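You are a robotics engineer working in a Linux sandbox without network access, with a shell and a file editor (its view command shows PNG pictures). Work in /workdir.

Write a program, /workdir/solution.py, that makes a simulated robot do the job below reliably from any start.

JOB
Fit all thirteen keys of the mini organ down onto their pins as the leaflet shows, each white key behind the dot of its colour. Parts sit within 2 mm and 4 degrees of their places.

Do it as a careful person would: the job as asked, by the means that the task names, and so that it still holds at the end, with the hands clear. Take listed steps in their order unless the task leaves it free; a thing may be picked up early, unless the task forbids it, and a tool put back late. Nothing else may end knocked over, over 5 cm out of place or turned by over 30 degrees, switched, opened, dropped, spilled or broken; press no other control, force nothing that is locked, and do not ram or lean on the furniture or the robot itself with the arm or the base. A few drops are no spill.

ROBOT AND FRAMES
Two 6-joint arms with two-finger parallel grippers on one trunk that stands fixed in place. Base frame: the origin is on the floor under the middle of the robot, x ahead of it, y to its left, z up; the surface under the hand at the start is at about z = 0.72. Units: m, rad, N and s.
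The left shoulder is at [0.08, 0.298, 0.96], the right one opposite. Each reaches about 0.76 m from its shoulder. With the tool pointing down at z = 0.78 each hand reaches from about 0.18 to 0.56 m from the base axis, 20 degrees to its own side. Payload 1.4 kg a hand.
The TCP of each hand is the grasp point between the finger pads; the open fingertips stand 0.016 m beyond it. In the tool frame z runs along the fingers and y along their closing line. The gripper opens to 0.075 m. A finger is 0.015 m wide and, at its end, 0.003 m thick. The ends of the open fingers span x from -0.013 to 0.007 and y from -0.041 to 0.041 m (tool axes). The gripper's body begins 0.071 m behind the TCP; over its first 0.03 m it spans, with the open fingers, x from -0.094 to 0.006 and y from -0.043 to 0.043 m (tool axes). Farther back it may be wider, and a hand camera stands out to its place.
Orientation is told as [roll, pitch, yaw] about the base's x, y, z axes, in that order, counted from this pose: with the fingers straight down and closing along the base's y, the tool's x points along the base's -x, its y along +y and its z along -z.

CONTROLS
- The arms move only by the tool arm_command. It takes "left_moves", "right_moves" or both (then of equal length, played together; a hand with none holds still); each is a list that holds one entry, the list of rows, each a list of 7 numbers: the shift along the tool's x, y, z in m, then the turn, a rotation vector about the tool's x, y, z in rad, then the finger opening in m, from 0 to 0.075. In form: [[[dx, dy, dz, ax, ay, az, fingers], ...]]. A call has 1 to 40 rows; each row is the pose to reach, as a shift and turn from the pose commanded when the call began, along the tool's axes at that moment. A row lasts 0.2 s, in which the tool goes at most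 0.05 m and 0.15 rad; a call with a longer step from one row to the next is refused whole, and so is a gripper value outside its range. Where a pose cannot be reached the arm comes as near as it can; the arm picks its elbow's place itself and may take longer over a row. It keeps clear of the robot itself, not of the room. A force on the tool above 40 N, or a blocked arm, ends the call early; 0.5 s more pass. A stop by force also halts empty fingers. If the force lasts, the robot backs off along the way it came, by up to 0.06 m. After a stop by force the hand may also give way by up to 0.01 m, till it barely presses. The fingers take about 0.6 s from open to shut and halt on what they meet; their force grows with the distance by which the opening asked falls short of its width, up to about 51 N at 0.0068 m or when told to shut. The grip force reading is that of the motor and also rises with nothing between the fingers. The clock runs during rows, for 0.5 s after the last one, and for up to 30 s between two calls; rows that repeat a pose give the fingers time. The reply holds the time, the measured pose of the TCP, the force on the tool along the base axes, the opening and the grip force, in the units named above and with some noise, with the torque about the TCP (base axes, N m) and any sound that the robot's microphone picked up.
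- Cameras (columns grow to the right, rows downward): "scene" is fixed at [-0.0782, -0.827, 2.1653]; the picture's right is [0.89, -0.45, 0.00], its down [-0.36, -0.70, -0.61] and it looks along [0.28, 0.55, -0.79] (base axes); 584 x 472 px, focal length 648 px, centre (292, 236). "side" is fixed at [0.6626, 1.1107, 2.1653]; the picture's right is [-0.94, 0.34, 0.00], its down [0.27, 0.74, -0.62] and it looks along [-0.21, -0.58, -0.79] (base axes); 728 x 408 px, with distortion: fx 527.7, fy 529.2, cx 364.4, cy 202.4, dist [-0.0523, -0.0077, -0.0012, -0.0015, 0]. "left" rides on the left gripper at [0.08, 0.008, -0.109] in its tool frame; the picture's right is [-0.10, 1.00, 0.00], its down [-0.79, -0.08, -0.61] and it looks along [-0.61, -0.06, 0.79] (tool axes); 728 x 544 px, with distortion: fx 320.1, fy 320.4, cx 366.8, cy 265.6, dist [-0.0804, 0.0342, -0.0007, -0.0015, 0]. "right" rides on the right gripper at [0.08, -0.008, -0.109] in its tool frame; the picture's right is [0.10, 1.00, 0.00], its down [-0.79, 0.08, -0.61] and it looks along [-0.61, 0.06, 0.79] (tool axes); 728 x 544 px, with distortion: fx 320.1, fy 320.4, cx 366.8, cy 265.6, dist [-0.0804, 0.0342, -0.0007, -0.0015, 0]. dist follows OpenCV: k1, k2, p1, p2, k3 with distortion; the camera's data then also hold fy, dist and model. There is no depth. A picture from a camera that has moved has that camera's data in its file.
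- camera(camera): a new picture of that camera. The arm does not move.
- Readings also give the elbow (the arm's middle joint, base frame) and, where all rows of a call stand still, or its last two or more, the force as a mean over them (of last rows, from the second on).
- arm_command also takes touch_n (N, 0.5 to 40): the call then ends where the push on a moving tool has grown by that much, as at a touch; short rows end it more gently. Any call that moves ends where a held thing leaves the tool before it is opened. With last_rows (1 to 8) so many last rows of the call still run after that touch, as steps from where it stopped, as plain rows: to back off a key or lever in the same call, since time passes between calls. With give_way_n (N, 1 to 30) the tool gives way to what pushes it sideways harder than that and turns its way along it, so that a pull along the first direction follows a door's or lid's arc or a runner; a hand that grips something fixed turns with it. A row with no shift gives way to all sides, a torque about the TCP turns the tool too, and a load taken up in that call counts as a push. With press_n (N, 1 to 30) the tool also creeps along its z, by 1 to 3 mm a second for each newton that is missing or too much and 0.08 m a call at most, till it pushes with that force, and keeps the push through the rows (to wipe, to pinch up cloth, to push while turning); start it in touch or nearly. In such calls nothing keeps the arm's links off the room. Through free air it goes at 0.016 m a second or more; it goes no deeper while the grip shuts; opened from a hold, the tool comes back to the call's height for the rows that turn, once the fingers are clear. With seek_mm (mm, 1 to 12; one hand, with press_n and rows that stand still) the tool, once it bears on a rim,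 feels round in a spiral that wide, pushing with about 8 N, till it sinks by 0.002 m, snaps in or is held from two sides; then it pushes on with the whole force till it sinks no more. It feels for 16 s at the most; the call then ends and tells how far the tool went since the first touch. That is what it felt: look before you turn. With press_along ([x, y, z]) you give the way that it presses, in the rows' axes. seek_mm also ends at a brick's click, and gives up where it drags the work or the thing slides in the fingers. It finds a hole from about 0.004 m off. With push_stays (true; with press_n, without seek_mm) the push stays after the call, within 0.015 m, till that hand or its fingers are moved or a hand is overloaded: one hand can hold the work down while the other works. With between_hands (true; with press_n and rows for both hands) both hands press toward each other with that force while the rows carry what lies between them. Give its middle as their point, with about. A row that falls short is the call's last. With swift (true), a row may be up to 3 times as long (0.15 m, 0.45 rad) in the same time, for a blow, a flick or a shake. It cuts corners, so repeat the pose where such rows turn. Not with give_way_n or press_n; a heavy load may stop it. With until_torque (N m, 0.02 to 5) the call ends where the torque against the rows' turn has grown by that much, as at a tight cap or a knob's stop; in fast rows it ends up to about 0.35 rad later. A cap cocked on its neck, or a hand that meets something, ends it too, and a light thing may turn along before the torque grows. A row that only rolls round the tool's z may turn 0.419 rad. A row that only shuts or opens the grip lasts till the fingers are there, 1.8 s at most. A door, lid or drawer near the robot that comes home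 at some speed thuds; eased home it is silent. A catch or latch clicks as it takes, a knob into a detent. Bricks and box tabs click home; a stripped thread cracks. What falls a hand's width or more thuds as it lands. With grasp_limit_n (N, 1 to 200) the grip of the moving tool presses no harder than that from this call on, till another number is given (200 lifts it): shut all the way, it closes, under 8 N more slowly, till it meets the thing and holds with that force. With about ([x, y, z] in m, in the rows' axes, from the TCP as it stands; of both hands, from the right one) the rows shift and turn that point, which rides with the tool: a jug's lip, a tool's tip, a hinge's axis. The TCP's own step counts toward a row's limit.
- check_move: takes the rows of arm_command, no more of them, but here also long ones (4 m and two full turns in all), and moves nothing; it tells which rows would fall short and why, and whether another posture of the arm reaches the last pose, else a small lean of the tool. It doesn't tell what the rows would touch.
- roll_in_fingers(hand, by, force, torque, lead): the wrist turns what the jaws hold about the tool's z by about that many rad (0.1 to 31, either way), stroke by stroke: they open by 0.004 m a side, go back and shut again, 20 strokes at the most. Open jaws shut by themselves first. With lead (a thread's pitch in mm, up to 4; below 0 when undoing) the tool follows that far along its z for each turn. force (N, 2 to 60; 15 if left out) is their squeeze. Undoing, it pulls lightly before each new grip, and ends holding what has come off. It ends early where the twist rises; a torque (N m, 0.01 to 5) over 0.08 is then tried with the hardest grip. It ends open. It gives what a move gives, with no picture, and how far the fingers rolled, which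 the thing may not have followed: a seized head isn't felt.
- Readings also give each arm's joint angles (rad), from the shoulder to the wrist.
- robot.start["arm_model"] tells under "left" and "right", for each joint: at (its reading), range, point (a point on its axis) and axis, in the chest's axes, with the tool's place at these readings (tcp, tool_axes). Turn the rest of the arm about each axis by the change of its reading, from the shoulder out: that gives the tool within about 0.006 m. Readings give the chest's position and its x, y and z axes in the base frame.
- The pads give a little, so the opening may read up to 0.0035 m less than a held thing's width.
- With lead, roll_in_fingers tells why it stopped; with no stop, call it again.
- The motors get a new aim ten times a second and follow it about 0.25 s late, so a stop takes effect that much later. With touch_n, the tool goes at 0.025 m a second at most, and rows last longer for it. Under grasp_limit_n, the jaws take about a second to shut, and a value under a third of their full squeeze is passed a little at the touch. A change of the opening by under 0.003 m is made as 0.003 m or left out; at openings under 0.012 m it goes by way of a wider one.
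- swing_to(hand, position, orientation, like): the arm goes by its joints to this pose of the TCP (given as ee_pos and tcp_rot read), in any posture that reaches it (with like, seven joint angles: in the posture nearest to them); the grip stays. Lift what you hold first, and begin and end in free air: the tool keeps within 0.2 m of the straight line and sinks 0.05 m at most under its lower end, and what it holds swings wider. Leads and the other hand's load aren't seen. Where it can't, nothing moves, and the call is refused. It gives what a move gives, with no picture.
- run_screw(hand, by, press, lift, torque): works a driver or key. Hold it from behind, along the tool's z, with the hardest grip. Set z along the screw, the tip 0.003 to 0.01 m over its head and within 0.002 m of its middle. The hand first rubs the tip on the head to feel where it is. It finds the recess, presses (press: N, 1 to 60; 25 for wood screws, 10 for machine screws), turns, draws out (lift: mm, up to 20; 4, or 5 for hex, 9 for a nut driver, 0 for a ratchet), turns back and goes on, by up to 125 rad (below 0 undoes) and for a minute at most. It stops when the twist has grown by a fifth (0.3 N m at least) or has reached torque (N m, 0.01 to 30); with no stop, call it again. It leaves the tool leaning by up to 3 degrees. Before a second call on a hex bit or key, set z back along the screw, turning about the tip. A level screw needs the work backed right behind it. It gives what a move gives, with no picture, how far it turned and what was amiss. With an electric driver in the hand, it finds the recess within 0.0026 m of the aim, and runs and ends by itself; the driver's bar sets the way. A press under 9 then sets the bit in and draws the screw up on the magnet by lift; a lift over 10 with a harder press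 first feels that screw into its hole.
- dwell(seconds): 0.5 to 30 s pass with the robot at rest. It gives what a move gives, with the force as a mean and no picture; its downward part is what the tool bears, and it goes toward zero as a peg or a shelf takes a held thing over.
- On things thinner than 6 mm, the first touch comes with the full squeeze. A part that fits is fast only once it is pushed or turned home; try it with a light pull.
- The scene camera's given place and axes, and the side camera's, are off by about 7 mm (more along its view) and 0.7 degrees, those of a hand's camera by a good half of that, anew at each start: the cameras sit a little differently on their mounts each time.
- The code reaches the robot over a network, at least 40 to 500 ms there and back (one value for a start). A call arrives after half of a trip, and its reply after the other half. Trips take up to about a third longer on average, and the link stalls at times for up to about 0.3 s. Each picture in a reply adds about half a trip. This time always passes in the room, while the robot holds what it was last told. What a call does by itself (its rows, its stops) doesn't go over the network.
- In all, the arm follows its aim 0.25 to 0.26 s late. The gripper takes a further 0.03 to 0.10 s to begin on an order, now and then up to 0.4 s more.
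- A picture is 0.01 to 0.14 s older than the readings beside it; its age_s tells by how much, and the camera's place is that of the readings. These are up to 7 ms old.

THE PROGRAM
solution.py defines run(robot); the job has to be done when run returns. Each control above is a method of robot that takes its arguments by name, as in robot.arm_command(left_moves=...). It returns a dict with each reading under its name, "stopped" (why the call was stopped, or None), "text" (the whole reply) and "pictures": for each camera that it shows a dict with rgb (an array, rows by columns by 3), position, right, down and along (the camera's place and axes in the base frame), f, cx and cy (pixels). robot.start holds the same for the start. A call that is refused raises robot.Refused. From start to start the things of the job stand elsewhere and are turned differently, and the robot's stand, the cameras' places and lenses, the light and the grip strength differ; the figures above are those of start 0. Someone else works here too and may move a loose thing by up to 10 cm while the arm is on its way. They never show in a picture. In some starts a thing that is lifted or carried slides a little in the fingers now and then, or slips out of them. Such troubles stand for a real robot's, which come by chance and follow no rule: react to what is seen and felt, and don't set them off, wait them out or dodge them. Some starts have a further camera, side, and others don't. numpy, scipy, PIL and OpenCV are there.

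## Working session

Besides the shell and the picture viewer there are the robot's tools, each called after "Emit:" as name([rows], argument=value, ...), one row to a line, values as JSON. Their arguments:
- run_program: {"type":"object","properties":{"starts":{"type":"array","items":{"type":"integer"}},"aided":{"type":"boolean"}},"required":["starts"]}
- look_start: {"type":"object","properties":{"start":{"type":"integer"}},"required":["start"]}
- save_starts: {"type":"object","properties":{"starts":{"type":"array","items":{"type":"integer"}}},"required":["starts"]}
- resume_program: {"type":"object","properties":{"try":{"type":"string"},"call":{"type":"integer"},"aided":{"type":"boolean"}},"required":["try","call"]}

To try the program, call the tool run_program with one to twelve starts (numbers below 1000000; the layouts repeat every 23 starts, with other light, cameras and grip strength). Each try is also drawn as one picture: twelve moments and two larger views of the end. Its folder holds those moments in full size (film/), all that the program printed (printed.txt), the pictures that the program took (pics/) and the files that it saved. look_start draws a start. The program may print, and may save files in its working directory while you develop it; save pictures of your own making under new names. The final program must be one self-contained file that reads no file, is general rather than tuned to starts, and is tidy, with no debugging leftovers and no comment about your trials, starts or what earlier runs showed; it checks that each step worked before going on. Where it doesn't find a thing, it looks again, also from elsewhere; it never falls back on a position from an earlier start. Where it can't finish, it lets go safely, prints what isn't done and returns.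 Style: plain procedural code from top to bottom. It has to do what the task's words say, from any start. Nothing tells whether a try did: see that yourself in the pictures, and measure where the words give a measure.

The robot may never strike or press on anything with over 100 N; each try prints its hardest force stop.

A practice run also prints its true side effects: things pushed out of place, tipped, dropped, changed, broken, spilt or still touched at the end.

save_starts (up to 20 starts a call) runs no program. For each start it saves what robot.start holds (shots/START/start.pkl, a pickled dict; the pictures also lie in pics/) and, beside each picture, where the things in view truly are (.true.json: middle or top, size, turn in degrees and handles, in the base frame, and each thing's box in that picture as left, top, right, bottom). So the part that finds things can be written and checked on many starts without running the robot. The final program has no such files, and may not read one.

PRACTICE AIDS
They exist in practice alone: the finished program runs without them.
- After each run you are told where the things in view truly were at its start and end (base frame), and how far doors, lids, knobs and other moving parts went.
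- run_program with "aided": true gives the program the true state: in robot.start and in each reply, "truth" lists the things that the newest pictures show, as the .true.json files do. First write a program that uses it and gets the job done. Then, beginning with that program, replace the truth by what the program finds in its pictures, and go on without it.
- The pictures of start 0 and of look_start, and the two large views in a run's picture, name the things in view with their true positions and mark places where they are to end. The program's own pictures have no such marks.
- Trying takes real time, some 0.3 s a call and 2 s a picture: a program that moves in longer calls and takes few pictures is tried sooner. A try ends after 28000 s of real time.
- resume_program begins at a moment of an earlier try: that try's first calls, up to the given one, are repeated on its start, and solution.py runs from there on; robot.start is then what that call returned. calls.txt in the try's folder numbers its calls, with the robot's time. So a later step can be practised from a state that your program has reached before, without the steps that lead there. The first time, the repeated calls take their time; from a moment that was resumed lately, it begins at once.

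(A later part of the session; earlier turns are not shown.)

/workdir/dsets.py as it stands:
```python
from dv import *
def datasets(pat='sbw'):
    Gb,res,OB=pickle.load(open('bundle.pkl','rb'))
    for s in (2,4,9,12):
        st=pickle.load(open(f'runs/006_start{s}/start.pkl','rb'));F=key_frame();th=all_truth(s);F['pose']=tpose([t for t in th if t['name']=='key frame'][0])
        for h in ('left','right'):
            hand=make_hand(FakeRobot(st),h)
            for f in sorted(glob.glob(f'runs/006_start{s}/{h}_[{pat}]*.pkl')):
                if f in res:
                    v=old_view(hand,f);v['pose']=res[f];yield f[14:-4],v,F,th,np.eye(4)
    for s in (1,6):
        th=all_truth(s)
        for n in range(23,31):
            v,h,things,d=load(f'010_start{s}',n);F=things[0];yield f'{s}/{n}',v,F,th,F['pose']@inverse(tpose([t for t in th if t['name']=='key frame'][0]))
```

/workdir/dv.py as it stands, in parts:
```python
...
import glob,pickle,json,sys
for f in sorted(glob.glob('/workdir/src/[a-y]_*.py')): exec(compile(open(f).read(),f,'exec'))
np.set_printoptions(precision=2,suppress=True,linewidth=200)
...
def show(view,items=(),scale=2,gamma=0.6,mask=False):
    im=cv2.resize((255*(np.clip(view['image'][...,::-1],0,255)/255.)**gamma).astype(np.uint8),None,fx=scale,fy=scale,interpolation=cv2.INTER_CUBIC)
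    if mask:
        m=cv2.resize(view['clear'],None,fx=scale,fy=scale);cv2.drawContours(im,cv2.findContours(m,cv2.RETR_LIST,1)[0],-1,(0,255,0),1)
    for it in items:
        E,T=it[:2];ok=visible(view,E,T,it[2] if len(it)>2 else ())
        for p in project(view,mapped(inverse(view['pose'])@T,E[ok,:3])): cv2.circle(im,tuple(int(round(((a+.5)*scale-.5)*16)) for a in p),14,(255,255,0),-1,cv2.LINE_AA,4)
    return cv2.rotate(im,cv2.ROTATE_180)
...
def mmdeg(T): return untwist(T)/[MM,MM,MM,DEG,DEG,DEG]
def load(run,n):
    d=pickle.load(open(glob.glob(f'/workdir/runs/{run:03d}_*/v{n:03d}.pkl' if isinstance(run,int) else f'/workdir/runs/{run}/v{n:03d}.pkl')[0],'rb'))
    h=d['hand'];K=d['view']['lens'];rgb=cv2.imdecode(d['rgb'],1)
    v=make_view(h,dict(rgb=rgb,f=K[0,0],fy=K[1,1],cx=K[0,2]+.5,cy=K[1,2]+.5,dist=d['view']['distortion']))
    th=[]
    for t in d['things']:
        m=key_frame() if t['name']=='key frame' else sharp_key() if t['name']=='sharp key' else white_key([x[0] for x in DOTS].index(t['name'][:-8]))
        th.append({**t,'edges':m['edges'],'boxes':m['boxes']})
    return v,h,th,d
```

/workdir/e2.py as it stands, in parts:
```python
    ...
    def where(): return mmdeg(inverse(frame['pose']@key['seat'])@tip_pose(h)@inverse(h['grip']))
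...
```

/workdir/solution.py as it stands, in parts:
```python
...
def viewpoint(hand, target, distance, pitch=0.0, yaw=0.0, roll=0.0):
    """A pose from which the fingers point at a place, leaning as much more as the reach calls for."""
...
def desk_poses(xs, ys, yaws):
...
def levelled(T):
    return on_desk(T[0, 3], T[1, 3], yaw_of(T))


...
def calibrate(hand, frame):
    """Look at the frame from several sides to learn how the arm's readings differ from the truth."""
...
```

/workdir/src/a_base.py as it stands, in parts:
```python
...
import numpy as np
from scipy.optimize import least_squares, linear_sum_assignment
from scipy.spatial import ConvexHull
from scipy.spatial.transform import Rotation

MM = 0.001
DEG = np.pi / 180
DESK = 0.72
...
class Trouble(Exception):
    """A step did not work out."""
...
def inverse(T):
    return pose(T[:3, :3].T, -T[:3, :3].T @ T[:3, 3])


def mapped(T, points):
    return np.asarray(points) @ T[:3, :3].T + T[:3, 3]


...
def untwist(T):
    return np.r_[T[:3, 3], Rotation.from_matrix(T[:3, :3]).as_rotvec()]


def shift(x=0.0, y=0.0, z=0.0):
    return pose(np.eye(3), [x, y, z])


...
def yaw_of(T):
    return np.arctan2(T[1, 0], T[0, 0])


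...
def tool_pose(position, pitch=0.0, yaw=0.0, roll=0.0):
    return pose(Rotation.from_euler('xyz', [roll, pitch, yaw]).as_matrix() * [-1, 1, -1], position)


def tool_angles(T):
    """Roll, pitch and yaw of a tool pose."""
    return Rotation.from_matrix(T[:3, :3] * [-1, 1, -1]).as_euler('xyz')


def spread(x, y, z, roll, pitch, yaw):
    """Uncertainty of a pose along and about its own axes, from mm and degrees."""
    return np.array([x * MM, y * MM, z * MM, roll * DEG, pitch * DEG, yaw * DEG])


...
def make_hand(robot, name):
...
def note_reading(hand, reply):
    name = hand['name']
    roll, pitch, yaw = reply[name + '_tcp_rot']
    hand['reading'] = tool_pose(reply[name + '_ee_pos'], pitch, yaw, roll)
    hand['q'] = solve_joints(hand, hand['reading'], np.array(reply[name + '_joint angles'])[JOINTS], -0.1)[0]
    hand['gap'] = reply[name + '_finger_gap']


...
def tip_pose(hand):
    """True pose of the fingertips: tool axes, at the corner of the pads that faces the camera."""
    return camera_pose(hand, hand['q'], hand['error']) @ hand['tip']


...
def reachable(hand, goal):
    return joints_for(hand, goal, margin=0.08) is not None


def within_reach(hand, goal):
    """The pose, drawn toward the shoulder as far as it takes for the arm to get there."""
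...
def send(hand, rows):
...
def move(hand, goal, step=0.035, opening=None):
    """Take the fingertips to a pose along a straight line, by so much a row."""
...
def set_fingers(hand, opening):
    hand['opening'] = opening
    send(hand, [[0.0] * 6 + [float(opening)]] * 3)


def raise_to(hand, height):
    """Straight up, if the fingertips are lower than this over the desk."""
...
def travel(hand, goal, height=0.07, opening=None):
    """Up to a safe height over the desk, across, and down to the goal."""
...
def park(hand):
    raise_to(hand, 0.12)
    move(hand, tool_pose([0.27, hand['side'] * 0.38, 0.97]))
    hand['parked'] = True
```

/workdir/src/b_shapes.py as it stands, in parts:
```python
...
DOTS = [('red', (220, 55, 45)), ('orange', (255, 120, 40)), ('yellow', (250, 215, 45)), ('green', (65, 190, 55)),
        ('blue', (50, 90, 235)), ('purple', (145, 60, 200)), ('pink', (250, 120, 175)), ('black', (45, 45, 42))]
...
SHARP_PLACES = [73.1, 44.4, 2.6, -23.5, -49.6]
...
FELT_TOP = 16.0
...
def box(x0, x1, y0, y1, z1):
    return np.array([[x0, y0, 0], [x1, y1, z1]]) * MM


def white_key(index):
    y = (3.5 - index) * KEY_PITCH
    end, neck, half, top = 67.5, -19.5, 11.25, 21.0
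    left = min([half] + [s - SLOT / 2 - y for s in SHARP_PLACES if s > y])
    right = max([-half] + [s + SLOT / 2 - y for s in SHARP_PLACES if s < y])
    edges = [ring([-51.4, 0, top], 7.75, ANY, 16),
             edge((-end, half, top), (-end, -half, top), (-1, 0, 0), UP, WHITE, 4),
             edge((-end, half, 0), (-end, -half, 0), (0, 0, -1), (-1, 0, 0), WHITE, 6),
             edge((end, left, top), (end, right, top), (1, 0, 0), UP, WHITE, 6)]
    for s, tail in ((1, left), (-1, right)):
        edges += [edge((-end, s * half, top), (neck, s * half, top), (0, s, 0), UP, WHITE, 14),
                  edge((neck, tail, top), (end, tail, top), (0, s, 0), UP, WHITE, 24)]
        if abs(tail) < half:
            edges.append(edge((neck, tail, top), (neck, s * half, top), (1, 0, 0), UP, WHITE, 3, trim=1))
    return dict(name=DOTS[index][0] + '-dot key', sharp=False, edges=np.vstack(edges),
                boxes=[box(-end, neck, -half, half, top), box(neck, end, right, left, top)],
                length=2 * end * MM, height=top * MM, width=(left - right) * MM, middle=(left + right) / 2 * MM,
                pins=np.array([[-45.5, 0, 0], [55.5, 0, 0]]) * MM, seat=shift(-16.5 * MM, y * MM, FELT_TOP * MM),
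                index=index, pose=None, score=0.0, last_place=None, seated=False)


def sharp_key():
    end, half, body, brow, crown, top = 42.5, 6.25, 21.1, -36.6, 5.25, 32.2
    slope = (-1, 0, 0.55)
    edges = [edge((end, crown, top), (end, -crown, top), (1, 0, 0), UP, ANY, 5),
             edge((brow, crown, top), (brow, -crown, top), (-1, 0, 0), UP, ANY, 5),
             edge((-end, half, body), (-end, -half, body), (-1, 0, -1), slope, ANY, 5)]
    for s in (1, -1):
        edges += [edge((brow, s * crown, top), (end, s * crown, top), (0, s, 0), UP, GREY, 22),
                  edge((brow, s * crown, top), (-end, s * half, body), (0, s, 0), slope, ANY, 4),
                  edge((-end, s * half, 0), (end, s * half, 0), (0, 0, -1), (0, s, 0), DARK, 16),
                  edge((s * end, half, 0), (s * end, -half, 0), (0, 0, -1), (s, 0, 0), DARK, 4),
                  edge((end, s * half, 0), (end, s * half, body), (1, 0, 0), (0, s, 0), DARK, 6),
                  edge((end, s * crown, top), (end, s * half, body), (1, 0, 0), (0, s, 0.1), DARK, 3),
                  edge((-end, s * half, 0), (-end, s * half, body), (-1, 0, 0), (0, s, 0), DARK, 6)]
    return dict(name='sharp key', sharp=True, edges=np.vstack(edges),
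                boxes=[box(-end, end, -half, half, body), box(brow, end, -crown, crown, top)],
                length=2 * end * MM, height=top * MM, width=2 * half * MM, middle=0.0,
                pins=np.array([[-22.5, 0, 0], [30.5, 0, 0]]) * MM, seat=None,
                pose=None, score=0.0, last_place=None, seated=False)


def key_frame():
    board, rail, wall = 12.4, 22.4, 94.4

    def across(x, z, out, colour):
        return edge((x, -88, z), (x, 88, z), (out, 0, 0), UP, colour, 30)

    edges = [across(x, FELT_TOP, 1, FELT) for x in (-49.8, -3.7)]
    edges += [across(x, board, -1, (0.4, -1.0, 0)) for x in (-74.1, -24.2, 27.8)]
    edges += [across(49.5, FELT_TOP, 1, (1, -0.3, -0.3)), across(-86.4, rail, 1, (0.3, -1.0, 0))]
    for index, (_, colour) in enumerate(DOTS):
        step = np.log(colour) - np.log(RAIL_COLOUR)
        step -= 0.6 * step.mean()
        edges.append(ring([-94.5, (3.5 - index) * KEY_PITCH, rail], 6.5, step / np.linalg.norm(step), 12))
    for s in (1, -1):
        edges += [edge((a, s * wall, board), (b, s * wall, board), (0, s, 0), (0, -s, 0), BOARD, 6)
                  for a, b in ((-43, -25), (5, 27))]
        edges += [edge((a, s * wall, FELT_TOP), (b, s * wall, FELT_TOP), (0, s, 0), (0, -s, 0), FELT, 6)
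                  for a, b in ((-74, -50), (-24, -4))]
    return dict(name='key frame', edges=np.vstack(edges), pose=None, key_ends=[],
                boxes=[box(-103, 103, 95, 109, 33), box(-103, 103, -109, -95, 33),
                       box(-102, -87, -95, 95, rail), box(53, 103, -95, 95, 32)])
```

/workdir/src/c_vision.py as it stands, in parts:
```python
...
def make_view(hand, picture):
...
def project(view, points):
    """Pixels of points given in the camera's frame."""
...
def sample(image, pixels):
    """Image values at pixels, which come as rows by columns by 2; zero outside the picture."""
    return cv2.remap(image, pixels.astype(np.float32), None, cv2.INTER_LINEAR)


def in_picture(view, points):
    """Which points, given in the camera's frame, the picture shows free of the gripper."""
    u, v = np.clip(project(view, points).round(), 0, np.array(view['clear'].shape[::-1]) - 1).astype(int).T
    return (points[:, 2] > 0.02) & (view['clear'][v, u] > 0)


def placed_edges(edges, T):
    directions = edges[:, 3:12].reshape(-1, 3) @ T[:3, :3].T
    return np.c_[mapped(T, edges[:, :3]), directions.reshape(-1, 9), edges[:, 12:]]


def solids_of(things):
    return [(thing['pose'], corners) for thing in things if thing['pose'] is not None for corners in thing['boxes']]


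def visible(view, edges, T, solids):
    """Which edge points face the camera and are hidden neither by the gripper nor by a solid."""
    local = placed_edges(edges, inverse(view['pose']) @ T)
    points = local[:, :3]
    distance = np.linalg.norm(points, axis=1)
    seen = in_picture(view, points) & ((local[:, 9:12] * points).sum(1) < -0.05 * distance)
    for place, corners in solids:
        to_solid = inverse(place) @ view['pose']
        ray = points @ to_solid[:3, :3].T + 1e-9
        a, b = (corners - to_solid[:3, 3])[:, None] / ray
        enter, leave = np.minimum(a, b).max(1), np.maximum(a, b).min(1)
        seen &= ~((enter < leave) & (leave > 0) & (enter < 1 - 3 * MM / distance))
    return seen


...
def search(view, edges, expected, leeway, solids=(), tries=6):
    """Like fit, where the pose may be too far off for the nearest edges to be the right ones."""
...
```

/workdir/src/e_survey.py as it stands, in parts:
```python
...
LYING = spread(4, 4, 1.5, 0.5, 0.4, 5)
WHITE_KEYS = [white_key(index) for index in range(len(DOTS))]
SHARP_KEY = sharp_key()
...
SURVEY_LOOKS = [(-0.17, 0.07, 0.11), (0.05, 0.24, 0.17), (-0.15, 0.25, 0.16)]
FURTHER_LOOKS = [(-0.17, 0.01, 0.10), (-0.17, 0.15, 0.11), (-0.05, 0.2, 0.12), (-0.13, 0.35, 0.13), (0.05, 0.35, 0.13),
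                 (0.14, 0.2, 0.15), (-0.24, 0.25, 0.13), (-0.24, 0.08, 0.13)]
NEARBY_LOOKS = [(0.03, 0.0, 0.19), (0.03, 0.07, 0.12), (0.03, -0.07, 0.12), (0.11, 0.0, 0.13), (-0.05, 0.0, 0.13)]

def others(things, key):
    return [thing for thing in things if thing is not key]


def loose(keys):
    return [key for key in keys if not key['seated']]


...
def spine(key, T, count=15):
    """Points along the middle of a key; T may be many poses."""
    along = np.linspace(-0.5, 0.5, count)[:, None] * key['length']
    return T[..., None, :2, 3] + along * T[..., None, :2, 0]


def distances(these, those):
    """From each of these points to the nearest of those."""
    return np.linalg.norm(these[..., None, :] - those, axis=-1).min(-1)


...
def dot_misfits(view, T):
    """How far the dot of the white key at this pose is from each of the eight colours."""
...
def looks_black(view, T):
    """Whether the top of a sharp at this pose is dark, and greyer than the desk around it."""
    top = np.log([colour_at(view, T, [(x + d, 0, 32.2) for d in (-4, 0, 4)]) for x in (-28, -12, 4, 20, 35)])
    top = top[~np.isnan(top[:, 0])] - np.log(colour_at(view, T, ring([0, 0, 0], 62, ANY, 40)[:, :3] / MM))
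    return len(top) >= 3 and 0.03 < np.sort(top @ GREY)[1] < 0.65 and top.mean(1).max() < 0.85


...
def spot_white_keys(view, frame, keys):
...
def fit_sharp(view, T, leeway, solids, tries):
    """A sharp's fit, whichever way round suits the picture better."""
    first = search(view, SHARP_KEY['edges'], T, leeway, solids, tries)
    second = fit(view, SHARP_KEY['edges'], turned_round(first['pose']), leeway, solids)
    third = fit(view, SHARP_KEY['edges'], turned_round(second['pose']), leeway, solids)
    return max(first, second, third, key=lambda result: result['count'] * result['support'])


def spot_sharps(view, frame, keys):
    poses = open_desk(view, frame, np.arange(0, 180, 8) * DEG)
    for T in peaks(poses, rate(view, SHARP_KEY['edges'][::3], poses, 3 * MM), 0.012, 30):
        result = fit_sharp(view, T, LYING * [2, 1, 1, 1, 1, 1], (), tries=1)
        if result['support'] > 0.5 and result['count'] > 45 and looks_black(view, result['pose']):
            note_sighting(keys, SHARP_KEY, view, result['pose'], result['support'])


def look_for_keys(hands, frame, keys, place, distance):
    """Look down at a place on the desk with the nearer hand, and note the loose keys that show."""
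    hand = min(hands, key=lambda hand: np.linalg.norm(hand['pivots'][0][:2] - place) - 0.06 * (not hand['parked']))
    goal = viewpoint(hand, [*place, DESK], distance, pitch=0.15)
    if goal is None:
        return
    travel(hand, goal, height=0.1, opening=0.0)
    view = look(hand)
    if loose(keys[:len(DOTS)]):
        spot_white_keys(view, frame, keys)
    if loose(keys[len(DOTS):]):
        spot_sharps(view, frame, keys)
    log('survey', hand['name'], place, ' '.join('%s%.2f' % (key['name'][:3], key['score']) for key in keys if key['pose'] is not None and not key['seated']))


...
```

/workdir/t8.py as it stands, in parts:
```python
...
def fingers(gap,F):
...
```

View /workdir/v/a.png

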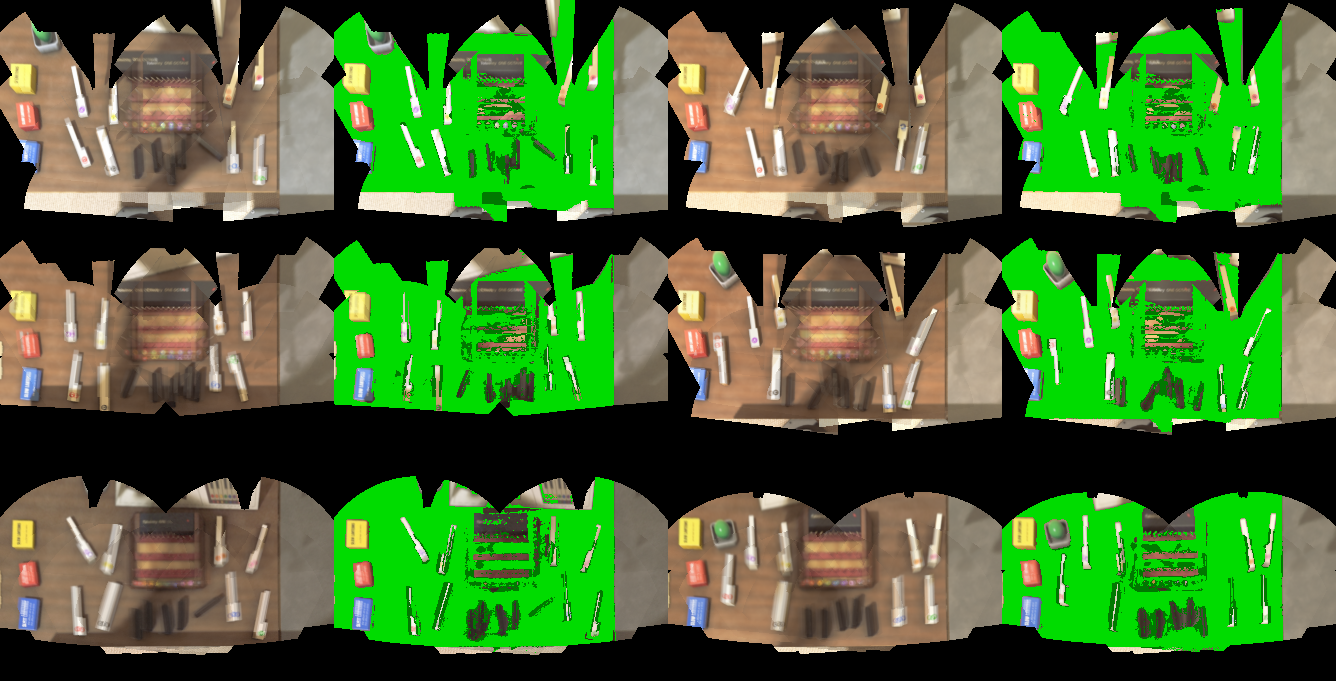

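```bash
cd /workdir && python3 - <<'E'
s=open('src/e_survey.py').read()
a=s.index('def look_for_keys')
s=s[:a]+'''def note_bare_desk(view, scene):
    """Vote for the cells of the desk that show in its own colour, and against the others."""
    points = mapped(inverse(view['pose']), scene['cells'].reshape(-1, 3))
    seen = in_picture(view, points) & (np.linalg.norm(points, axis=1) < 0.45)
    pixels = project(view, points).reshape(*scene['votes'].shape, 2)
    shades = np.log(sample(cv2.GaussianBlur(view['image'], (0, 0), 1.2), pixels).reshape(-1, 3) + 4) @ SHADES
    x, y, _ = mapped(inverse(scene['frame']['pose']), scene['cells'].reshape(-1, 3)).T
    mostly_desk = seen & (np.abs(x + 0.06) < 0.18) & (np.abs(y) < 0.32) & (np.maximum(np.abs(x), np.abs(y)) > 0.12)
    if mostly_desk.sum() > 1000:
        shades -= np.median(shades[mostly_desk], axis=0)
        bare = np.all((shades > [-0.11, -0.2, -1.0]) & (shades < [0.2, 0.3, 0.6]), axis=1)
        scene['votes'] += (seen * np.where(bare, 1, -0.6)).reshape(scene['votes'].shape)


def look_for_keys(scene, place, distance):
    """Look down at a place on the desk with the nearer hand, and note the loose keys that show."""
    hand = min(scene['hands'], key=lambda hand: np.linalg.norm(hand['pivots'][0][:2] - place) + 0.06 * hand['parked'])
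    goal = viewpoint(hand, [*place, DESK], distance, pitch=0.15)
    if goal is None:
        return
    travel(hand, goal, height=0.1, opening=0.0)
    view, frame, keys = look(hand), scene['frame'], scene['keys']
    note_bare_desk(view, scene)
    if loose(keys[:len(DOTS)]):
        spot_white_keys(view, frame, keys)
    if loose(keys[len(DOTS):]):
        spot_sharps(view, frame, keys)
    log('survey', hand['name'], place, ' '.join('%s%.2f' % (key['name'][:3], key['score']) for key in keys if key['pose'] is not None and not key['seated']))


def around_frame(scene, looks):
    middle = scene['frame']['pose'][:2, 3]
    return [(middle + [x, side * y], distance) for side in (-1, 1) for x, y, distance in looks]


def survey(scene):
    """Find the keys, and map the desk around them."""
    x, y = scene['frame']['pose'][:2, 3]
    xs, ys = np.arange(x - 0.3, x + 0.2, CELL), np.arange(y - 0.45, y + 0.45, CELL)
    scene['cells'] = desk_poses(xs, ys, [0.0])[:, :3, 3].reshape(len(xs), len(ys), 3)
    scene['votes'] = np.zeros((len(xs), len(ys)))
    for place, distance in around_frame(scene, SURVEY_LOOKS):
        look_for_keys(scene, place, distance)
    for place, distance in around_frame(scene, FURTHER_LOOKS[:4]):
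        if any(key['pose'] is None for key in scene['keys']):
            look_for_keys(scene, place, distance)
    # The floor can pass for desk, so nothing nearer than the nearest key counts as desk.
    front = min([x - 0.1] + [spine(key, key['pose'])[:, 0].min() for key in scene['keys'] if key['pose'] is not None])
    scene['votes'][xs < front - 0.01] = -np.inf


def lose_sight(key, place):
    key.update(pose=None, score=0.0, last_place=place[:2])


def find_key(scene, key):
    """Look until the key shows: first around where it was last, then all over the desk."""
    for other in scene['keys']:
        other['score'] *= 0.9
    looks = around_frame(scene, SURVEY_LOOKS + FURTHER_LOOKS)
    if key['last_place'] is not None:
        looks = [(key['last_place'] + [x, y], distance) for x, y, distance in NEARBY_LOOKS] + looks
    for place, distance in looks:
        look_for_keys(scene, place, distance)
        if key['pose'] is not None:
            return
    raise Trouble(f'the {key["name"]} is nowhere to be seen')
'''
s=s.replace('''WHITE_KEYS = [''','''CELL = 3 * MM
# From log red, green and blue to redness, yellowness and brightness.
SHADES = np.array([[1, 0, 1 / 3], [-1, 1, 1 / 3], [0, -1, 1 / 3]])
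WHITE_KEYS = [''')
s=s.replace('''def others(things, key):
    return [thing for thing in things if thing is not key]
''','''def solids_but(scene, thing):
    """The boxes that make up the frame and the keys, leaving one of them out."""
    return [(other['pose'], corners) for other in [scene['frame'], *scene['keys']]
            if other is not thing and other['pose'] is not None for corners in other['boxes']]
''')
open('src/e_survey.py','w').write(s)
s=open('src/c_vision.py').read()
a=s.index('def solids_of');b=s.index('def visible')
open('src/c_vision.py','w').write(s[:a]+s[b:])
s=open('src/b_shapes.py').read()
s=s.replace(" key_ends=[],","")
s=s.replace("length=2 * end * MM, height=top * MM, width=(left - right) * MM, middle=(left + right) / 2 * MM,\n","length=2 * end * MM, height=top * MM, grips=np.array([-11, -45]) * MM, grip_depth=5.5 * MM,\n")
s=s.replace("length=2 * end * MM, height=top * MM, width=2 * half * MM, middle=0.0,\n","length=2 * end * MM, height=top * MM, grips=np.array([-4, -28]) * MM, grip_depth=8 * MM,\n")
s=s.replace("shift(-16.5 * MM, y * MM, FELT_TOP * MM)","shift(-16.2 * MM, y * MM, FELT_TOP * MM)")
open('src/b_shapes.py','w').write(s)
s=open('src/a_base.py').read()
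s=s.replace("from scipy.spatial import ConvexHull\n","").replace(", linear_sum_assignment","")
open('src/a_base.py','w').write(s)
E
cat > src/f_plan.py <<'E'


# ---------------------------------------------------------------- choosing a hand, a grip and a place

PAD_WIDTH = 14 * MM
# A hand gains reach by leaning and, beyond some lean, by taking the key nearer to its end. A stretch
# is the lean that the same reach would call for without that.
STRETCHES = np.arange(0, 0.86, 0.05)
END_GRIP_FROM = 0.32
END_GRIP_GAIN = 0.15
EASY_STRETCH = 0.52


def sides_at(key, x):
    """Where the right and the left side of a key are, at this place along it."""
    return next(corners[:, 1] for corners in key['boxes'] if x <= corners[1, 0])


def grip_for(key, stretch, backwards=False):
    """Pose of the fingertips, in the key's frame, that holds it by the top of its sides."""
    near_end = stretch > END_GRIP_FROM
    x = -key['grips'][int(near_end)] if backwards else key['grips'][int(near_end)]
    place = [x, sides_at(key, x).mean(), key['height'] - key['grip_depth']]
    return tool_pose(place, END_GRIP_GAIN * near_end - stretch, np.pi * backwards)


def least_stretch(hand, key, poses, backwards=False):
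    """The least stretch with which the hand can hold the key at, and over, all these poses."""
    for stretch in STRETCHES:
        grip = grip_for(key, stretch, backwards)
        if all(reachable(hand, shift(z=height) @ T @ grip) for T in poses for height in (0, 0.05)):
            return stretch
    return np.inf


def rough_stretch(hand, poses, backwards=False):
    """An estimate of that stretch for each of many poses."""
    arm = poses[..., :2, 3] - hand['pivots'][0][:2]
    distance = np.linalg.norm(arm, axis=-1)
    facing = (poses[..., :2, 0] * arm).sum(-1) / distance * (-1 if backwards else 1)
    stretch = np.maximum(distance - 0.465, 0) / (0.22 * np.maximum(facing, 0.01))
    return np.where((facing > -0.25) & (distance > 0.17) & (stretch < STRETCHES[-1]), stretch, np.inf)


def mark_vacated(scene, key):
    near = distances(scene['cells'][..., :2], spine(key, key['pose'])) < 22 * MM
    scene['votes'][near & np.isfinite(scene['votes'])] = 2


def free_spots(scene, key):
    """Poses on bare desk at which the key can be laid, and how awkward it would be to go on from each."""
    cells, frame = scene['cells'], scene['frame']
    free = scene['votes'] > 0
    for place, corners in solids_but(scene, key) + [(frame['pose'], box(-110, 110, -112, 112, 0))]:
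        inside = mapped(inverse(place), cells)[..., :2]
        free &= ~np.all((inside > corners[0, :2] - CELL / 2) & (inside < corners[1, :2] + CELL / 2), axis=2)
    room = cv2.distanceTransform(np.pad(free, 1).astype(np.uint8), cv2.DIST_L2, 5)[1:-1, 1:-1] * CELL
    spots = desk_poses(cells[::3, 0, 0], cells[0, ::3, 1], np.arange(0, 360, 12) * DEG)
    index = np.clip(((spine(key, spots, 12) - cells[0, 0, :2]) / CELL).round().astype(int), 0, np.array(room.shape) - 1)
    room = room[index[..., 0], index[..., 1]].min(1)
    spots, room = spots[room > 21 * MM], room[room > 21 * MM]
    seat = frame['pose'] @ key['seat']
    onward = np.min([np.maximum(rough_stretch(hand, spots), rough_stretch(hand, seat)) for hand in scene['hands']], axis=0)
    way = np.linalg.norm(spots[:, :3, 3] - key['pose'][:3, 3], axis=1)
    return spots, np.minimum(onward, 2) + 12 * np.maximum(36 * MM - room, 0) + 0.3 * way


def plan_move(scene, key):
    """The hand and the grip for a key, and a spot to lay it at first if it had better not go straight to its seat."""
    hands, seat = scene['hands'], scene['frame']['pose'] @ key['seat']
    mark_vacated(scene, key)
    stretches = [least_stretch(hand, key, [key['pose'], seat]) for hand in hands]
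    if min(stretches) > EASY_STRETCH:
        spots, onward = free_spots(scene, key)
        ways = [(hand, backwards) for hand in hands for backwards in (False, True)]
        costs = np.array([onward + 0.4 * np.maximum(rough_stretch(hand, spots, back), rough_stretch(hand, key['pose'], back))
                          for hand, back in ways])
        for way, spot in np.transpose(np.unravel_index(np.argsort(costs, axis=None)[:40], costs.shape)):
            if costs[way, spot] >= min(stretches) + 0.2:
                break
            hand, backwards = ways[way]
            there = least_stretch(hand, key, [key['pose'], spots[spot]], backwards)
            on = min(least_stretch(other, key, [spots[spot], seat]) for other in hands)
            if max(there, on) < min(stretches) - 0.12:
                return hand, grip_for(key, there, backwards), spots[spot]
    if np.isinf(min(stretches)):
        raise Trouble(f'no hand can take the {key["name"]} to its seat')
    return hands[np.argmin(stretches)], grip_for(key, min(stretches)), None
E
cat > src/g_work.py <<'E'


# ---------------------------------------------------------------- handling keys

CARRY_HEIGHT = 0.085
AIM = -0.6 * MM


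def settle(hand, goal, tolerance, step=3 * MM, tries=5):
    """Repeat a move until the readings show that the arm is there."""
    for _ in range(tries):
        move(hand, goal, step)
        if np.all(np.abs(tip_pose(hand)[:3, 3] - goal[:3, 3]) < tolerance):
            return


def width_held(key, grip):
    return np.ptp(sides_at(key, grip[0, 3]))


def is_holding(hand):
    return hand['key'] is not None and hand['gap'] > 6 * MM


def resight(scene, hand, key, leeway):
    """Make sure that the key still lies where it was seen, and measure its pose from here."""
    view, solids = look(hand), solids_but(scene, key)
    if key['sharp']:
        result = fit_sharp(view, key['pose'], leeway, solids, tries=6)
        found = result['support'] > 0.45 and result['count'] > 28 and looks_black(view, result['pose'])
    else:
        result = search(view, key['edges'], key['pose'], leeway, solids)
        misfits = dot_misfits(view, result['pose'])
        found = result['support'] > 0.6 and result['count'] > 28 and not misfits[key['index']] > misfits.min() + 0.12
    log('resight', key['name'], found, '%.2f %d' % (result['support'], result['count']), mmdeg(inverse(key['pose']) @ result['pose']))
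    if not found:
        lose_sight(key, key['pose'][:3, 3])
        raise Trouble(f'the {key["name"]} is not where it was')
    turned = key['pose'][:3, 0] @ result['pose'][:3, 0] < 0
    key['pose'] = result['pose']
    if turned:
        raise Trouble(f'the {key["name"]} lies the other way round')


def watch_held(hand, view):
    """Measure how the key sits in the fingers."""
    key, tip = hand['key'], view['pose'] @ hand['tip']
    expected = tip @ inverse(hand['grip'])
    result = search(view, key['edges'], expected, spread(2, 0.4, 1.2, 0.3, 1.5, 0.3), tries=2)
    log('held', '%.2f %d' % (result['support'], result['count']), mmdeg(inverse(expected) @ result['pose']))
    key['pose'] = result['pose']
    hand['grip'] = inverse(result['pose']) @ tip


def watch_frame(scene, view):
    """Measure where the frame is as this camera sees it, along with the keys that are in it."""
    frame, seated = scene['frame'], [key for key in scene['keys'] if key['seated']]
    edges = np.vstack([frame['edges']] + [placed_edges(key['edges'], key['seat']) for key in seated])
    result = search(view, edges, frame['pose'], spread(2, 2.5, 1.5, 0.3, 0.3, 0.4), solids_but(scene, frame), tries=2)
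    log('frame', '%.2f %d' % (result['support'], result['count']), mmdeg(inverse(frame['pose']) @ result['pose']))
    frame['pose'] = result['pose']
    for key in seated:
        key['pose'] = frame['pose'] @ key['seat']


def pick(scene, hand, key, grip):
    width = width_held(key, grip)
    travel(hand, shift(z=0.05) @ key['pose'] @ grip, opening=width + (10 if key['sharp'] else 14) * MM)
    resight(scene, hand, key, spread(5, 5, 2, 0.4, 0.4, 4))
    move(hand, shift(z=key['grip_depth'] + 10 * MM) @ key['pose'] @ grip, step=0.01)
    resight(scene, hand, key, spread(2, 2, 1, 0.2, 0.2, 1.5))
    settle(hand, shift(z=key['grip_depth'] + 3 * MM) @ key['pose'] @ grip, np.array([2.5, 1.5, 2.5]) * MM)
    settle(hand, key['pose'] @ grip, np.array([2.5, 2, 0.8]) * MM)
    taken = inverse(key['pose']) @ tip_pose(hand)
    log('at grip', mmdeg(taken @ inverse(grip)))
    set_fingers(hand, 0.0)
    log('shut', rd(hand))
    if not -3.5 * MM < hand['gap'] - width < 2 * MM:
        set_fingers(hand, width + 12 * MM)
        lose_sight(key, key['pose'][:3, 3])
        raise Trouble(f'the fingers missed the {key["name"]}')
    hand['key'], hand['grip'] = key, shift(taken[0, 3] - grip[0, 3], 0, taken[2, 3] - grip[2, 3]) @ grip
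    raise_to(hand, CARRY_HEIGHT)


def let_go(hand, room):
    key, hand['key'] = hand['key'], None
    key['pose'] = tip_pose(hand) @ inverse(hand['grip'])
    set_fingers(hand, hand['gap'] + room)


def lay_down(hand, spot):
    key = hand['key']
    travel(hand, shift(z=0.04) @ spot @ hand['grip'], CARRY_HEIGHT)
    watch_held(hand, look(hand))
    move(hand, shift(z=8 * MM) @ spot @ hand['grip'], step=8 * MM)
    settle(hand, shift(z=-3 * MM) @ spot @ hand['grip'], np.array([4, 4, 4]) * MM, step=2 * MM, tries=2)
    let_go(hand, 11 * MM)
    log('laid', mmdeg(inverse(spot) @ key['pose']))
    key['pose'] = levelled(key['pose'])
    raise_to(hand, 0.06)


def lower_onto_pins(scene, hand):
    """Lower the held key by small steps, steering by the camera, until both pins are well inside it."""
    key, frame = hand['key'], scene['frame']
    travel(hand, frame['pose'] @ shift(z=40 * MM) @ key['seat'] @ hand['grip'], CARRY_HEIGHT)
    lean, stuck, last_height, asked = 0.0, 0, None, 0.0
    for _ in range(45):
        view = look(hand)
        watch_held(hand, view)
        watch_frame(scene, view)
        offset = inverse(frame['pose'] @ key['seat']) @ key['pose']
        holes = mapped(offset, key['pins']) - key['pins']
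        height, aside = holes[:, 2].mean(), np.abs(holes[:, :2] - [AIM, 0]).max()
        if last_height is not None:
            lean = max(0.0, lean + asked - (last_height - height))
        log('    key at', mmdeg(offset), 'lean %.1f' % (lean * 1e3), rd(hand))
        if holes[:, 2].max() < 10 * MM:
            return
        stuck = stuck + 1 if lean > 3 * MM else 0
        if stuck > 4:
            asked, stuck = -(lean + 7 * MM), 0
        elif height > 28 * MM:
            asked = height - 25 * MM
        elif height > 21.5 * MM and aside > 1.5 * MM and lean < 2 * MM:
            asked = 0.5 * MM
        else:
            asked = np.clip(5 * MM - lean, 0, 3 * MM)
        last_height = height
        move(hand, frame['pose'] @ shift(AIM, 0, height - asked) @ key['seat'] @ hand['grip'], step=1.5 * MM)
    raise Trouble(f'the {key["name"]} does not go onto its pins')


def press_home(scene, hand, key):
    """Press on the key with the shut fingers; where they come to rest tells whether it is down."""
    frame = scene['frame']
    x = hand['grip'][0, 3]
    touch = key['seat'] @ tool_pose([x, sides_at(key, x).mean(), key['height']], min(tool_angles(hand['grip'])[1], -0.1))
    move(hand, within_reach(hand, shift(z=18 * MM) @ frame['pose'] @ touch), step=6 * MM)
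    set_fingers(hand, 0.0)
    settle(hand, shift(z=7 * MM) @ frame['pose'] @ touch, np.array([3, 2, 3]) * MM, tries=3)
    for push in (7 * MM, 7 * MM, 8 * MM):
        move(hand, shift(z=-push) @ frame['pose'] @ touch, step=2 * MM)
        key['pose'] = frame['pose'] @ key['seat']
        view = look(hand)
        watch_frame(scene, view)
        rest = (inverse(frame['pose']) @ tip_pose(hand))[:3, 3] - touch[:3, 3]
        log('pressed', rest * 1e3, rd(hand))
        if rest[2] < 1.5 * MM:
            break
    raise_to(hand, 0.075)
    if not -2.5 * MM < rest[2] < 1.5 * MM:
        raise Trouble(f'the {key["name"]} is not down on its pins')
    key['seated'] = True


def fit_key(scene, key):
    """Bring one key to its seat, going back as far as it takes whenever a step fails."""
    for _ in range(6):
        if key['pose'] is None:
            find_key(scene, key)
        hand, grip, spot = plan_move(scene, key)
        log('=====', key['name'], hand['name'], tool_angles(grip), grip[0, 3], None if spot is None else (spot[:2, 3], yaw_of(spot) / DEG))
        try:
            pick(scene, hand, key, grip)
            if spot is not None:
                lay_down(hand, spot)
                continue
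            lower_onto_pins(scene, hand)
            move(hand, shift(z=-2 * MM) @ tip_pose(hand), step=2 * MM)
            let_go(hand, 6.5 * MM)
            press_home(scene, hand, key)
            return
        except Trouble as trouble:
            log('TROUBLE', trouble)
            if key['pose'] is not None and 'way round' not in str(trouble):
                for _ in range(2):
                    look(hand)
                    raise_to(hand, 0.12)
                raise
E
cat > src/z_run.py <<'E'


def make_scene(robot):
    left, right = make_hand(robot, 'left'), make_hand(robot, 'right')
    left['partner'], right['partner'] = right, left
    keys = [white_key(index) for index in range(len(DOTS))] + [sharp_key() for _ in SHARP_PLACES]
    return dict(hands=[left, right], frame=key_frame(), keys=keys)


def prepare(scene):
    for hand in scene['hands']:
        calibrate(hand, scene['frame'])
    survey(scene)


def fit_all(scene):
    keys = scene['keys']
    for key in loose(keys[:len(DOTS)]):
        fit_key(scene, key)
    for place in SHARP_PLACES[5 - len(loose(keys)):]:
        key = max(loose(keys[len(DOTS):]), key=lambda key: -np.inf if key['pose'] is None else key['pose'][1, 3])
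        key['seat'] = shift(8.5 * MM, place * MM, FELT_TOP * MM)
        fit_key(scene, key)


def run(robot):
    scene = make_scene(robot)
    try:
        prepare(scene)
        fit_all(scene)
    except Trouble as trouble:
        print('Not done:', trouble)
    for hand in scene['hands']:
        park(hand)
E
cat > devhook.py <<'E'


# ======== development hooks
import pickle,sys,time,traceback,glob,json,os
np.set_printoptions(precision=2,suppress=True,linewidth=200)
LOG=open('log.txt','w',buffering=1);DEV=dict(n=0,t0=time.time(),truth=None,calls=0,scene=None)
def log(*a): print('[%d]'%DEV['calls'],*a,file=LOG)
def mmdeg(T): return untwist(T)/[MM,MM,MM,DEG,DEG,DEG]
def strip(scene):
    ks=scene['keys'];ix=lambda k:None if k is None else [i for i,x in enumerate(ks) if x is k][0]
    return dict(hands=[{**{k:a for k,a in h.items() if k not in('robot','partner')},'key':ix(h['key'])} for h in scene['hands']],frame=scene['frame']['pose'],
        keys=[{k:a for k,a in t.items() if k in('pose','seat','score','last_place','seated')} for t in ks])
_look=look
def look(hand):
    v=_look(hand)
    pickle.dump(dict(name=hand['name'],scene=strip(DEV['scene']),truth=DEV['truth']),open('v%04d.pkl'%DEV['calls'],'wb'))
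    return v
class Spy:
    def __init__(s,r): s.r=r;s.start=r.start;s.Refused=r.Refused
    def camera(s,camera):
        o=s.r.camera(camera=camera);DEV['truth']=o.get('truth');DEV['calls']+=1;return o
    def __getattr__(s,k):
        def f(**kw):
            DEV['calls']+=1;o=getattr(s.r,k)(**kw);DEV['last']=o
            if 'sound' in o['text'] or 'hear' in o['text'] or 'click' in o['text'] or 'thud' in o['text']: log('TEXT',[l for l in o['text'].split('\n') if 'sound' in l or 'hear' in l or 'click' in l or 'thud' in l])
            if o.get('stopped'): log('STOP',o['stopped'])
            return o
        return f
def rd(h):
    L=DEV['last'];n=h['name'];return 'F %s gap %.1f'%(L[n+'_contact_force'],h['gap']*1e3)
_make_scene=make_scene
def make_scene(robot):
    DEV['scene']=_make_scene(robot);return DEV['scene']
_ns=note_sight
def note_sight(hand,frame,sights,view,result):
    log('cal',hand['name'],'%.2f %d'%(result['support'],result['count']),mmdeg(inverse(frame['pose'])@result['pose']));_ns(hand,frame,sights,view,result)
_fit_key=fit_key
def fit_key(scene,key):
    h=[h for h in scene['hands'] if not h['parked']] or scene['hands']
    if 'CHECKPOINTS' in globals(): send(h[0],[[0.0]*6+[float(h[0]['opening'])]])
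    pickle.dump({**strip(scene),'cells':scene['cells'],'votes':scene['votes']},open('state%04d.pkl'%DEV['calls'],'wb'));log('STATE',key['name'],'%.0fs'%(time.time()-DEV['t0']))
    _fit_key(scene,key)
def restore(robot,d,n):
    st=pickle.load(open('/workdir/runs/%s/state%04d.pkl'%(d,n),'rb'));DEV['calls']=n
    keys=[white_key(i) for i in range(8)]+[sharp_key() for _ in range(5)]
    for k,x in zip(keys,st['keys']): k.update({a:b for a,b in x.items() if a!='seat' or k['sharp']})
    hs=st['hands'];hs[0]['partner']=hs[1];hs[1]['partner']=hs[0]
    for h in hs: h['robot']=robot;note_reading(h,robot.start)
    frame=key_frame();frame['pose']=st['frame']
    DEV['scene']=dict(hands=hs,frame=frame,keys=keys,cells=st['cells'],votes=st['votes']);return DEV['scene']
_run=run
def run(robot):
    global make_scene,prepare
    robot=Spy(robot)
    if 'RESUME' in globals():
        make_scene=lambda r:restore(r,*RESUME);prepare=lambda s:None
    try: _run(robot)
    except Exception: log(traceback.format_exc());raise
    log('END',sum(k['seated'] for k in DEV['scene']['keys']),'seated','%.0fs'%(time.time()-DEV['t0']))
E
cat > mk.sh <<'E'
#!/bin/bash
# ./mk.sh [rundir call]  -> dev build, optionally resuming from a saved state
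cd /workdir; cat src/[a-z]_*.py devhook.py > solution.py
[ -n "$1" ] && echo "RESUME=('$1',$2)" >> solution.py
python3 -m pyflakes solution.py 2>/dev/null | grep -v -e redefinition -e 'imported but' ; python3 -c "import ast;ast.parse(open('solution.py').read())"
E
python3 - <<'E'
s=open('/workdir/dv.py').read()
a=s.index('def load(run,n)')
s=s[:a].replace("[a-y]_*.py","[a-z]_*.py")+'''def load_old(run,n):
    d=pickle.load(open(f'/workdir/runs/{run}/v{n:03d}.pkl','rb'))
    h=d['hand'];K=d['view']['lens'];rgb=cv2.imdecode(d['rgb'],1)
    v=make_view(h,dict(rgb=rgb,f=K[0,0],fy=K[1,1],cx=K[0,2]+.5,cy=K[1,2]+.5,dist=d['view']['distortion']))
    return v,h,[{**key_frame(),'pose':d['things'][0]['pose']}],d
def log(*a): pass
def rd(h): return ''
def rundir(run): return glob.glob(f'/workdir/runs/{run:03d}_*')[0] if isinstance(run,int) else '/workdir/runs/'+run
def load(run,n):
    """view, hand, scene at camera call n"""
    D=rundir(run);d=pickle.load(open(f'{D}/v{n:04d}.pkl','rb'));st=d['scene']
    keys=[white_key(i) for i in range(8)]+[sharp_key() for _ in range(5)]
    for k,x in zip(keys,st['keys']): k.update(x)
    for h in st['hands']: h['key']=None if h['key'] is None else keys[h['key']]
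    h=[h for h in st['hands'] if h['name']==d['name']][0];f=f'{D}/pics/{n:03d}_{h["name"]}'
    p=json.load(open(f+'.json'));p['rgb']=cv2.imread(f+'.png')[...,::-1]
    return make_view(h,p),h,dict(hands=st['hands'],keys=keys,frame={**key_frame(),'pose':st['frame']},truth=d['truth'])
'''
open('/workdir/dv.py','w').write(s)
E
sed -i 's/load(f/load_old(f/' dsets.py; ./mk.sh; cat runs/013_start1/pics/091_left.json; python3 -m pyflakes --version
```

```text
{"position": [0.2286, 0.3124, 0.9246], "right": [0.0037, 0.9999, -0.009], "down": [0.8265, 0.0019, 0.5628], "along": [0.5628, -0.0095, -0.8265], "f": 320.1, "cx": 366.8, "cy": 265.6, "fy": 320.4, "dist": [-0.0804, 0.0342, -0.0007, -0.0015, 0], "model": "radial", "age_s": 0.03}
python3.13: No module named pyflakes
```

Emit:
run_program(starts=[8], aided=true)

```text
start 8: the program ran to its end; ended at 328 s after 208 calls; force stops 0; side effects: ok d is still touched; picture: runs/015_start8/film.png
truly, at the start (base frame, m): red-dot key middle [0.302, 0.312, 0.73], turned -104.0 degrees; orange-dot key middle [0.481, -0.107, 0.73], turned -81.0 degrees; yellow-dot key middle [0.504, 0.251, 0.73], turned -89.0 degrees; green-dot key middle [0.253, -0.209, 0.73], turned -92.0 degrees; blue-dot key middle [0.297, -0.123, 0.73], turned -92.0 degrees; purple-dot key middle [0.483, 0.31, 0.73], turned -99.0 degrees; pink-dot key middle [0.443, -0.183, 0.73], turned -84.0 degrees; black-dot key middle [0.246, 0.21, 0.73], turned -83.0 degrees; sharp key middle [0.235, 0.154, 0.736], turned -95.0 degrees; sharp key middle [0.243, 0.088, 0.736], turned -92.0 degrees; sharp key middle [0.21, 0.046, 0.736], turned -82.0 degrees; sharp key middle [0.228, 0.0, 0.736], turned -96.0 degrees; sharp key middle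 [0.211, -0.062, 0.736], turned -87.0 degrees; key frame middle [0.422, 0.05, 0.736], turned -90.0 degrees; leaflet middle [0.689, -0.001, 0.853], turned -92.0 degrees; badge box middle [0.363, 0.455, 0.728], turned 7.0 degrees
truly, at the end (base frame, m): red-dot key middle [0.406, 0.133, 0.746], turned -90.0 degrees; orange-dot key middle [0.295, -0.372, 0.963], turned -90.0 degrees; yellow-dot key middle [0.504, 0.251, 0.73], turned -89.0 degrees; green-dot key middle [0.253, -0.209, 0.73], turned -92.0 degrees; blue-dot key middle [0.297, -0.123, 0.73], turned -92.0 degrees; purple-dot key middle [0.483, 0.31, 0.73], turned -99.0 degrees; pink-dot key middle [0.443, -0.183, 0.73], turned -84.0 degrees; black-dot key middle [0.246, 0.21, 0.73], turned -83.0 degrees; sharp key middle [0.235, 0.154, 0.736], turned -95.0 degrees; sharp key middle [0.243, 0.088, 0.736], turned -92.0 degrees; sharp key middle [0.21, 0.046, 0.736], turned -82.0 degrees; sharp key middle [0.228, 0.0, 0.736], turned -96.0 degrees; sharp key middle [0.211, -0.062, 0.736], turned -87.0 degrees; album tin middle [0.248, 0.455, 0.728], turned -6.0 degrees; badge box middle [0.363, 0.455, 0.728], turned 7.0 degrees; demo tape box middle [0.478, 0.47, 0.728], turned -2.0 degrees
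truly, parts that move: brown mailer right inner wall turns from 90 (shut) to 0 (open) degrees: 0 at the start, 0 to 0 on the way, 0 at the end
Not done: the orange-dot key does not go onto its pins
```

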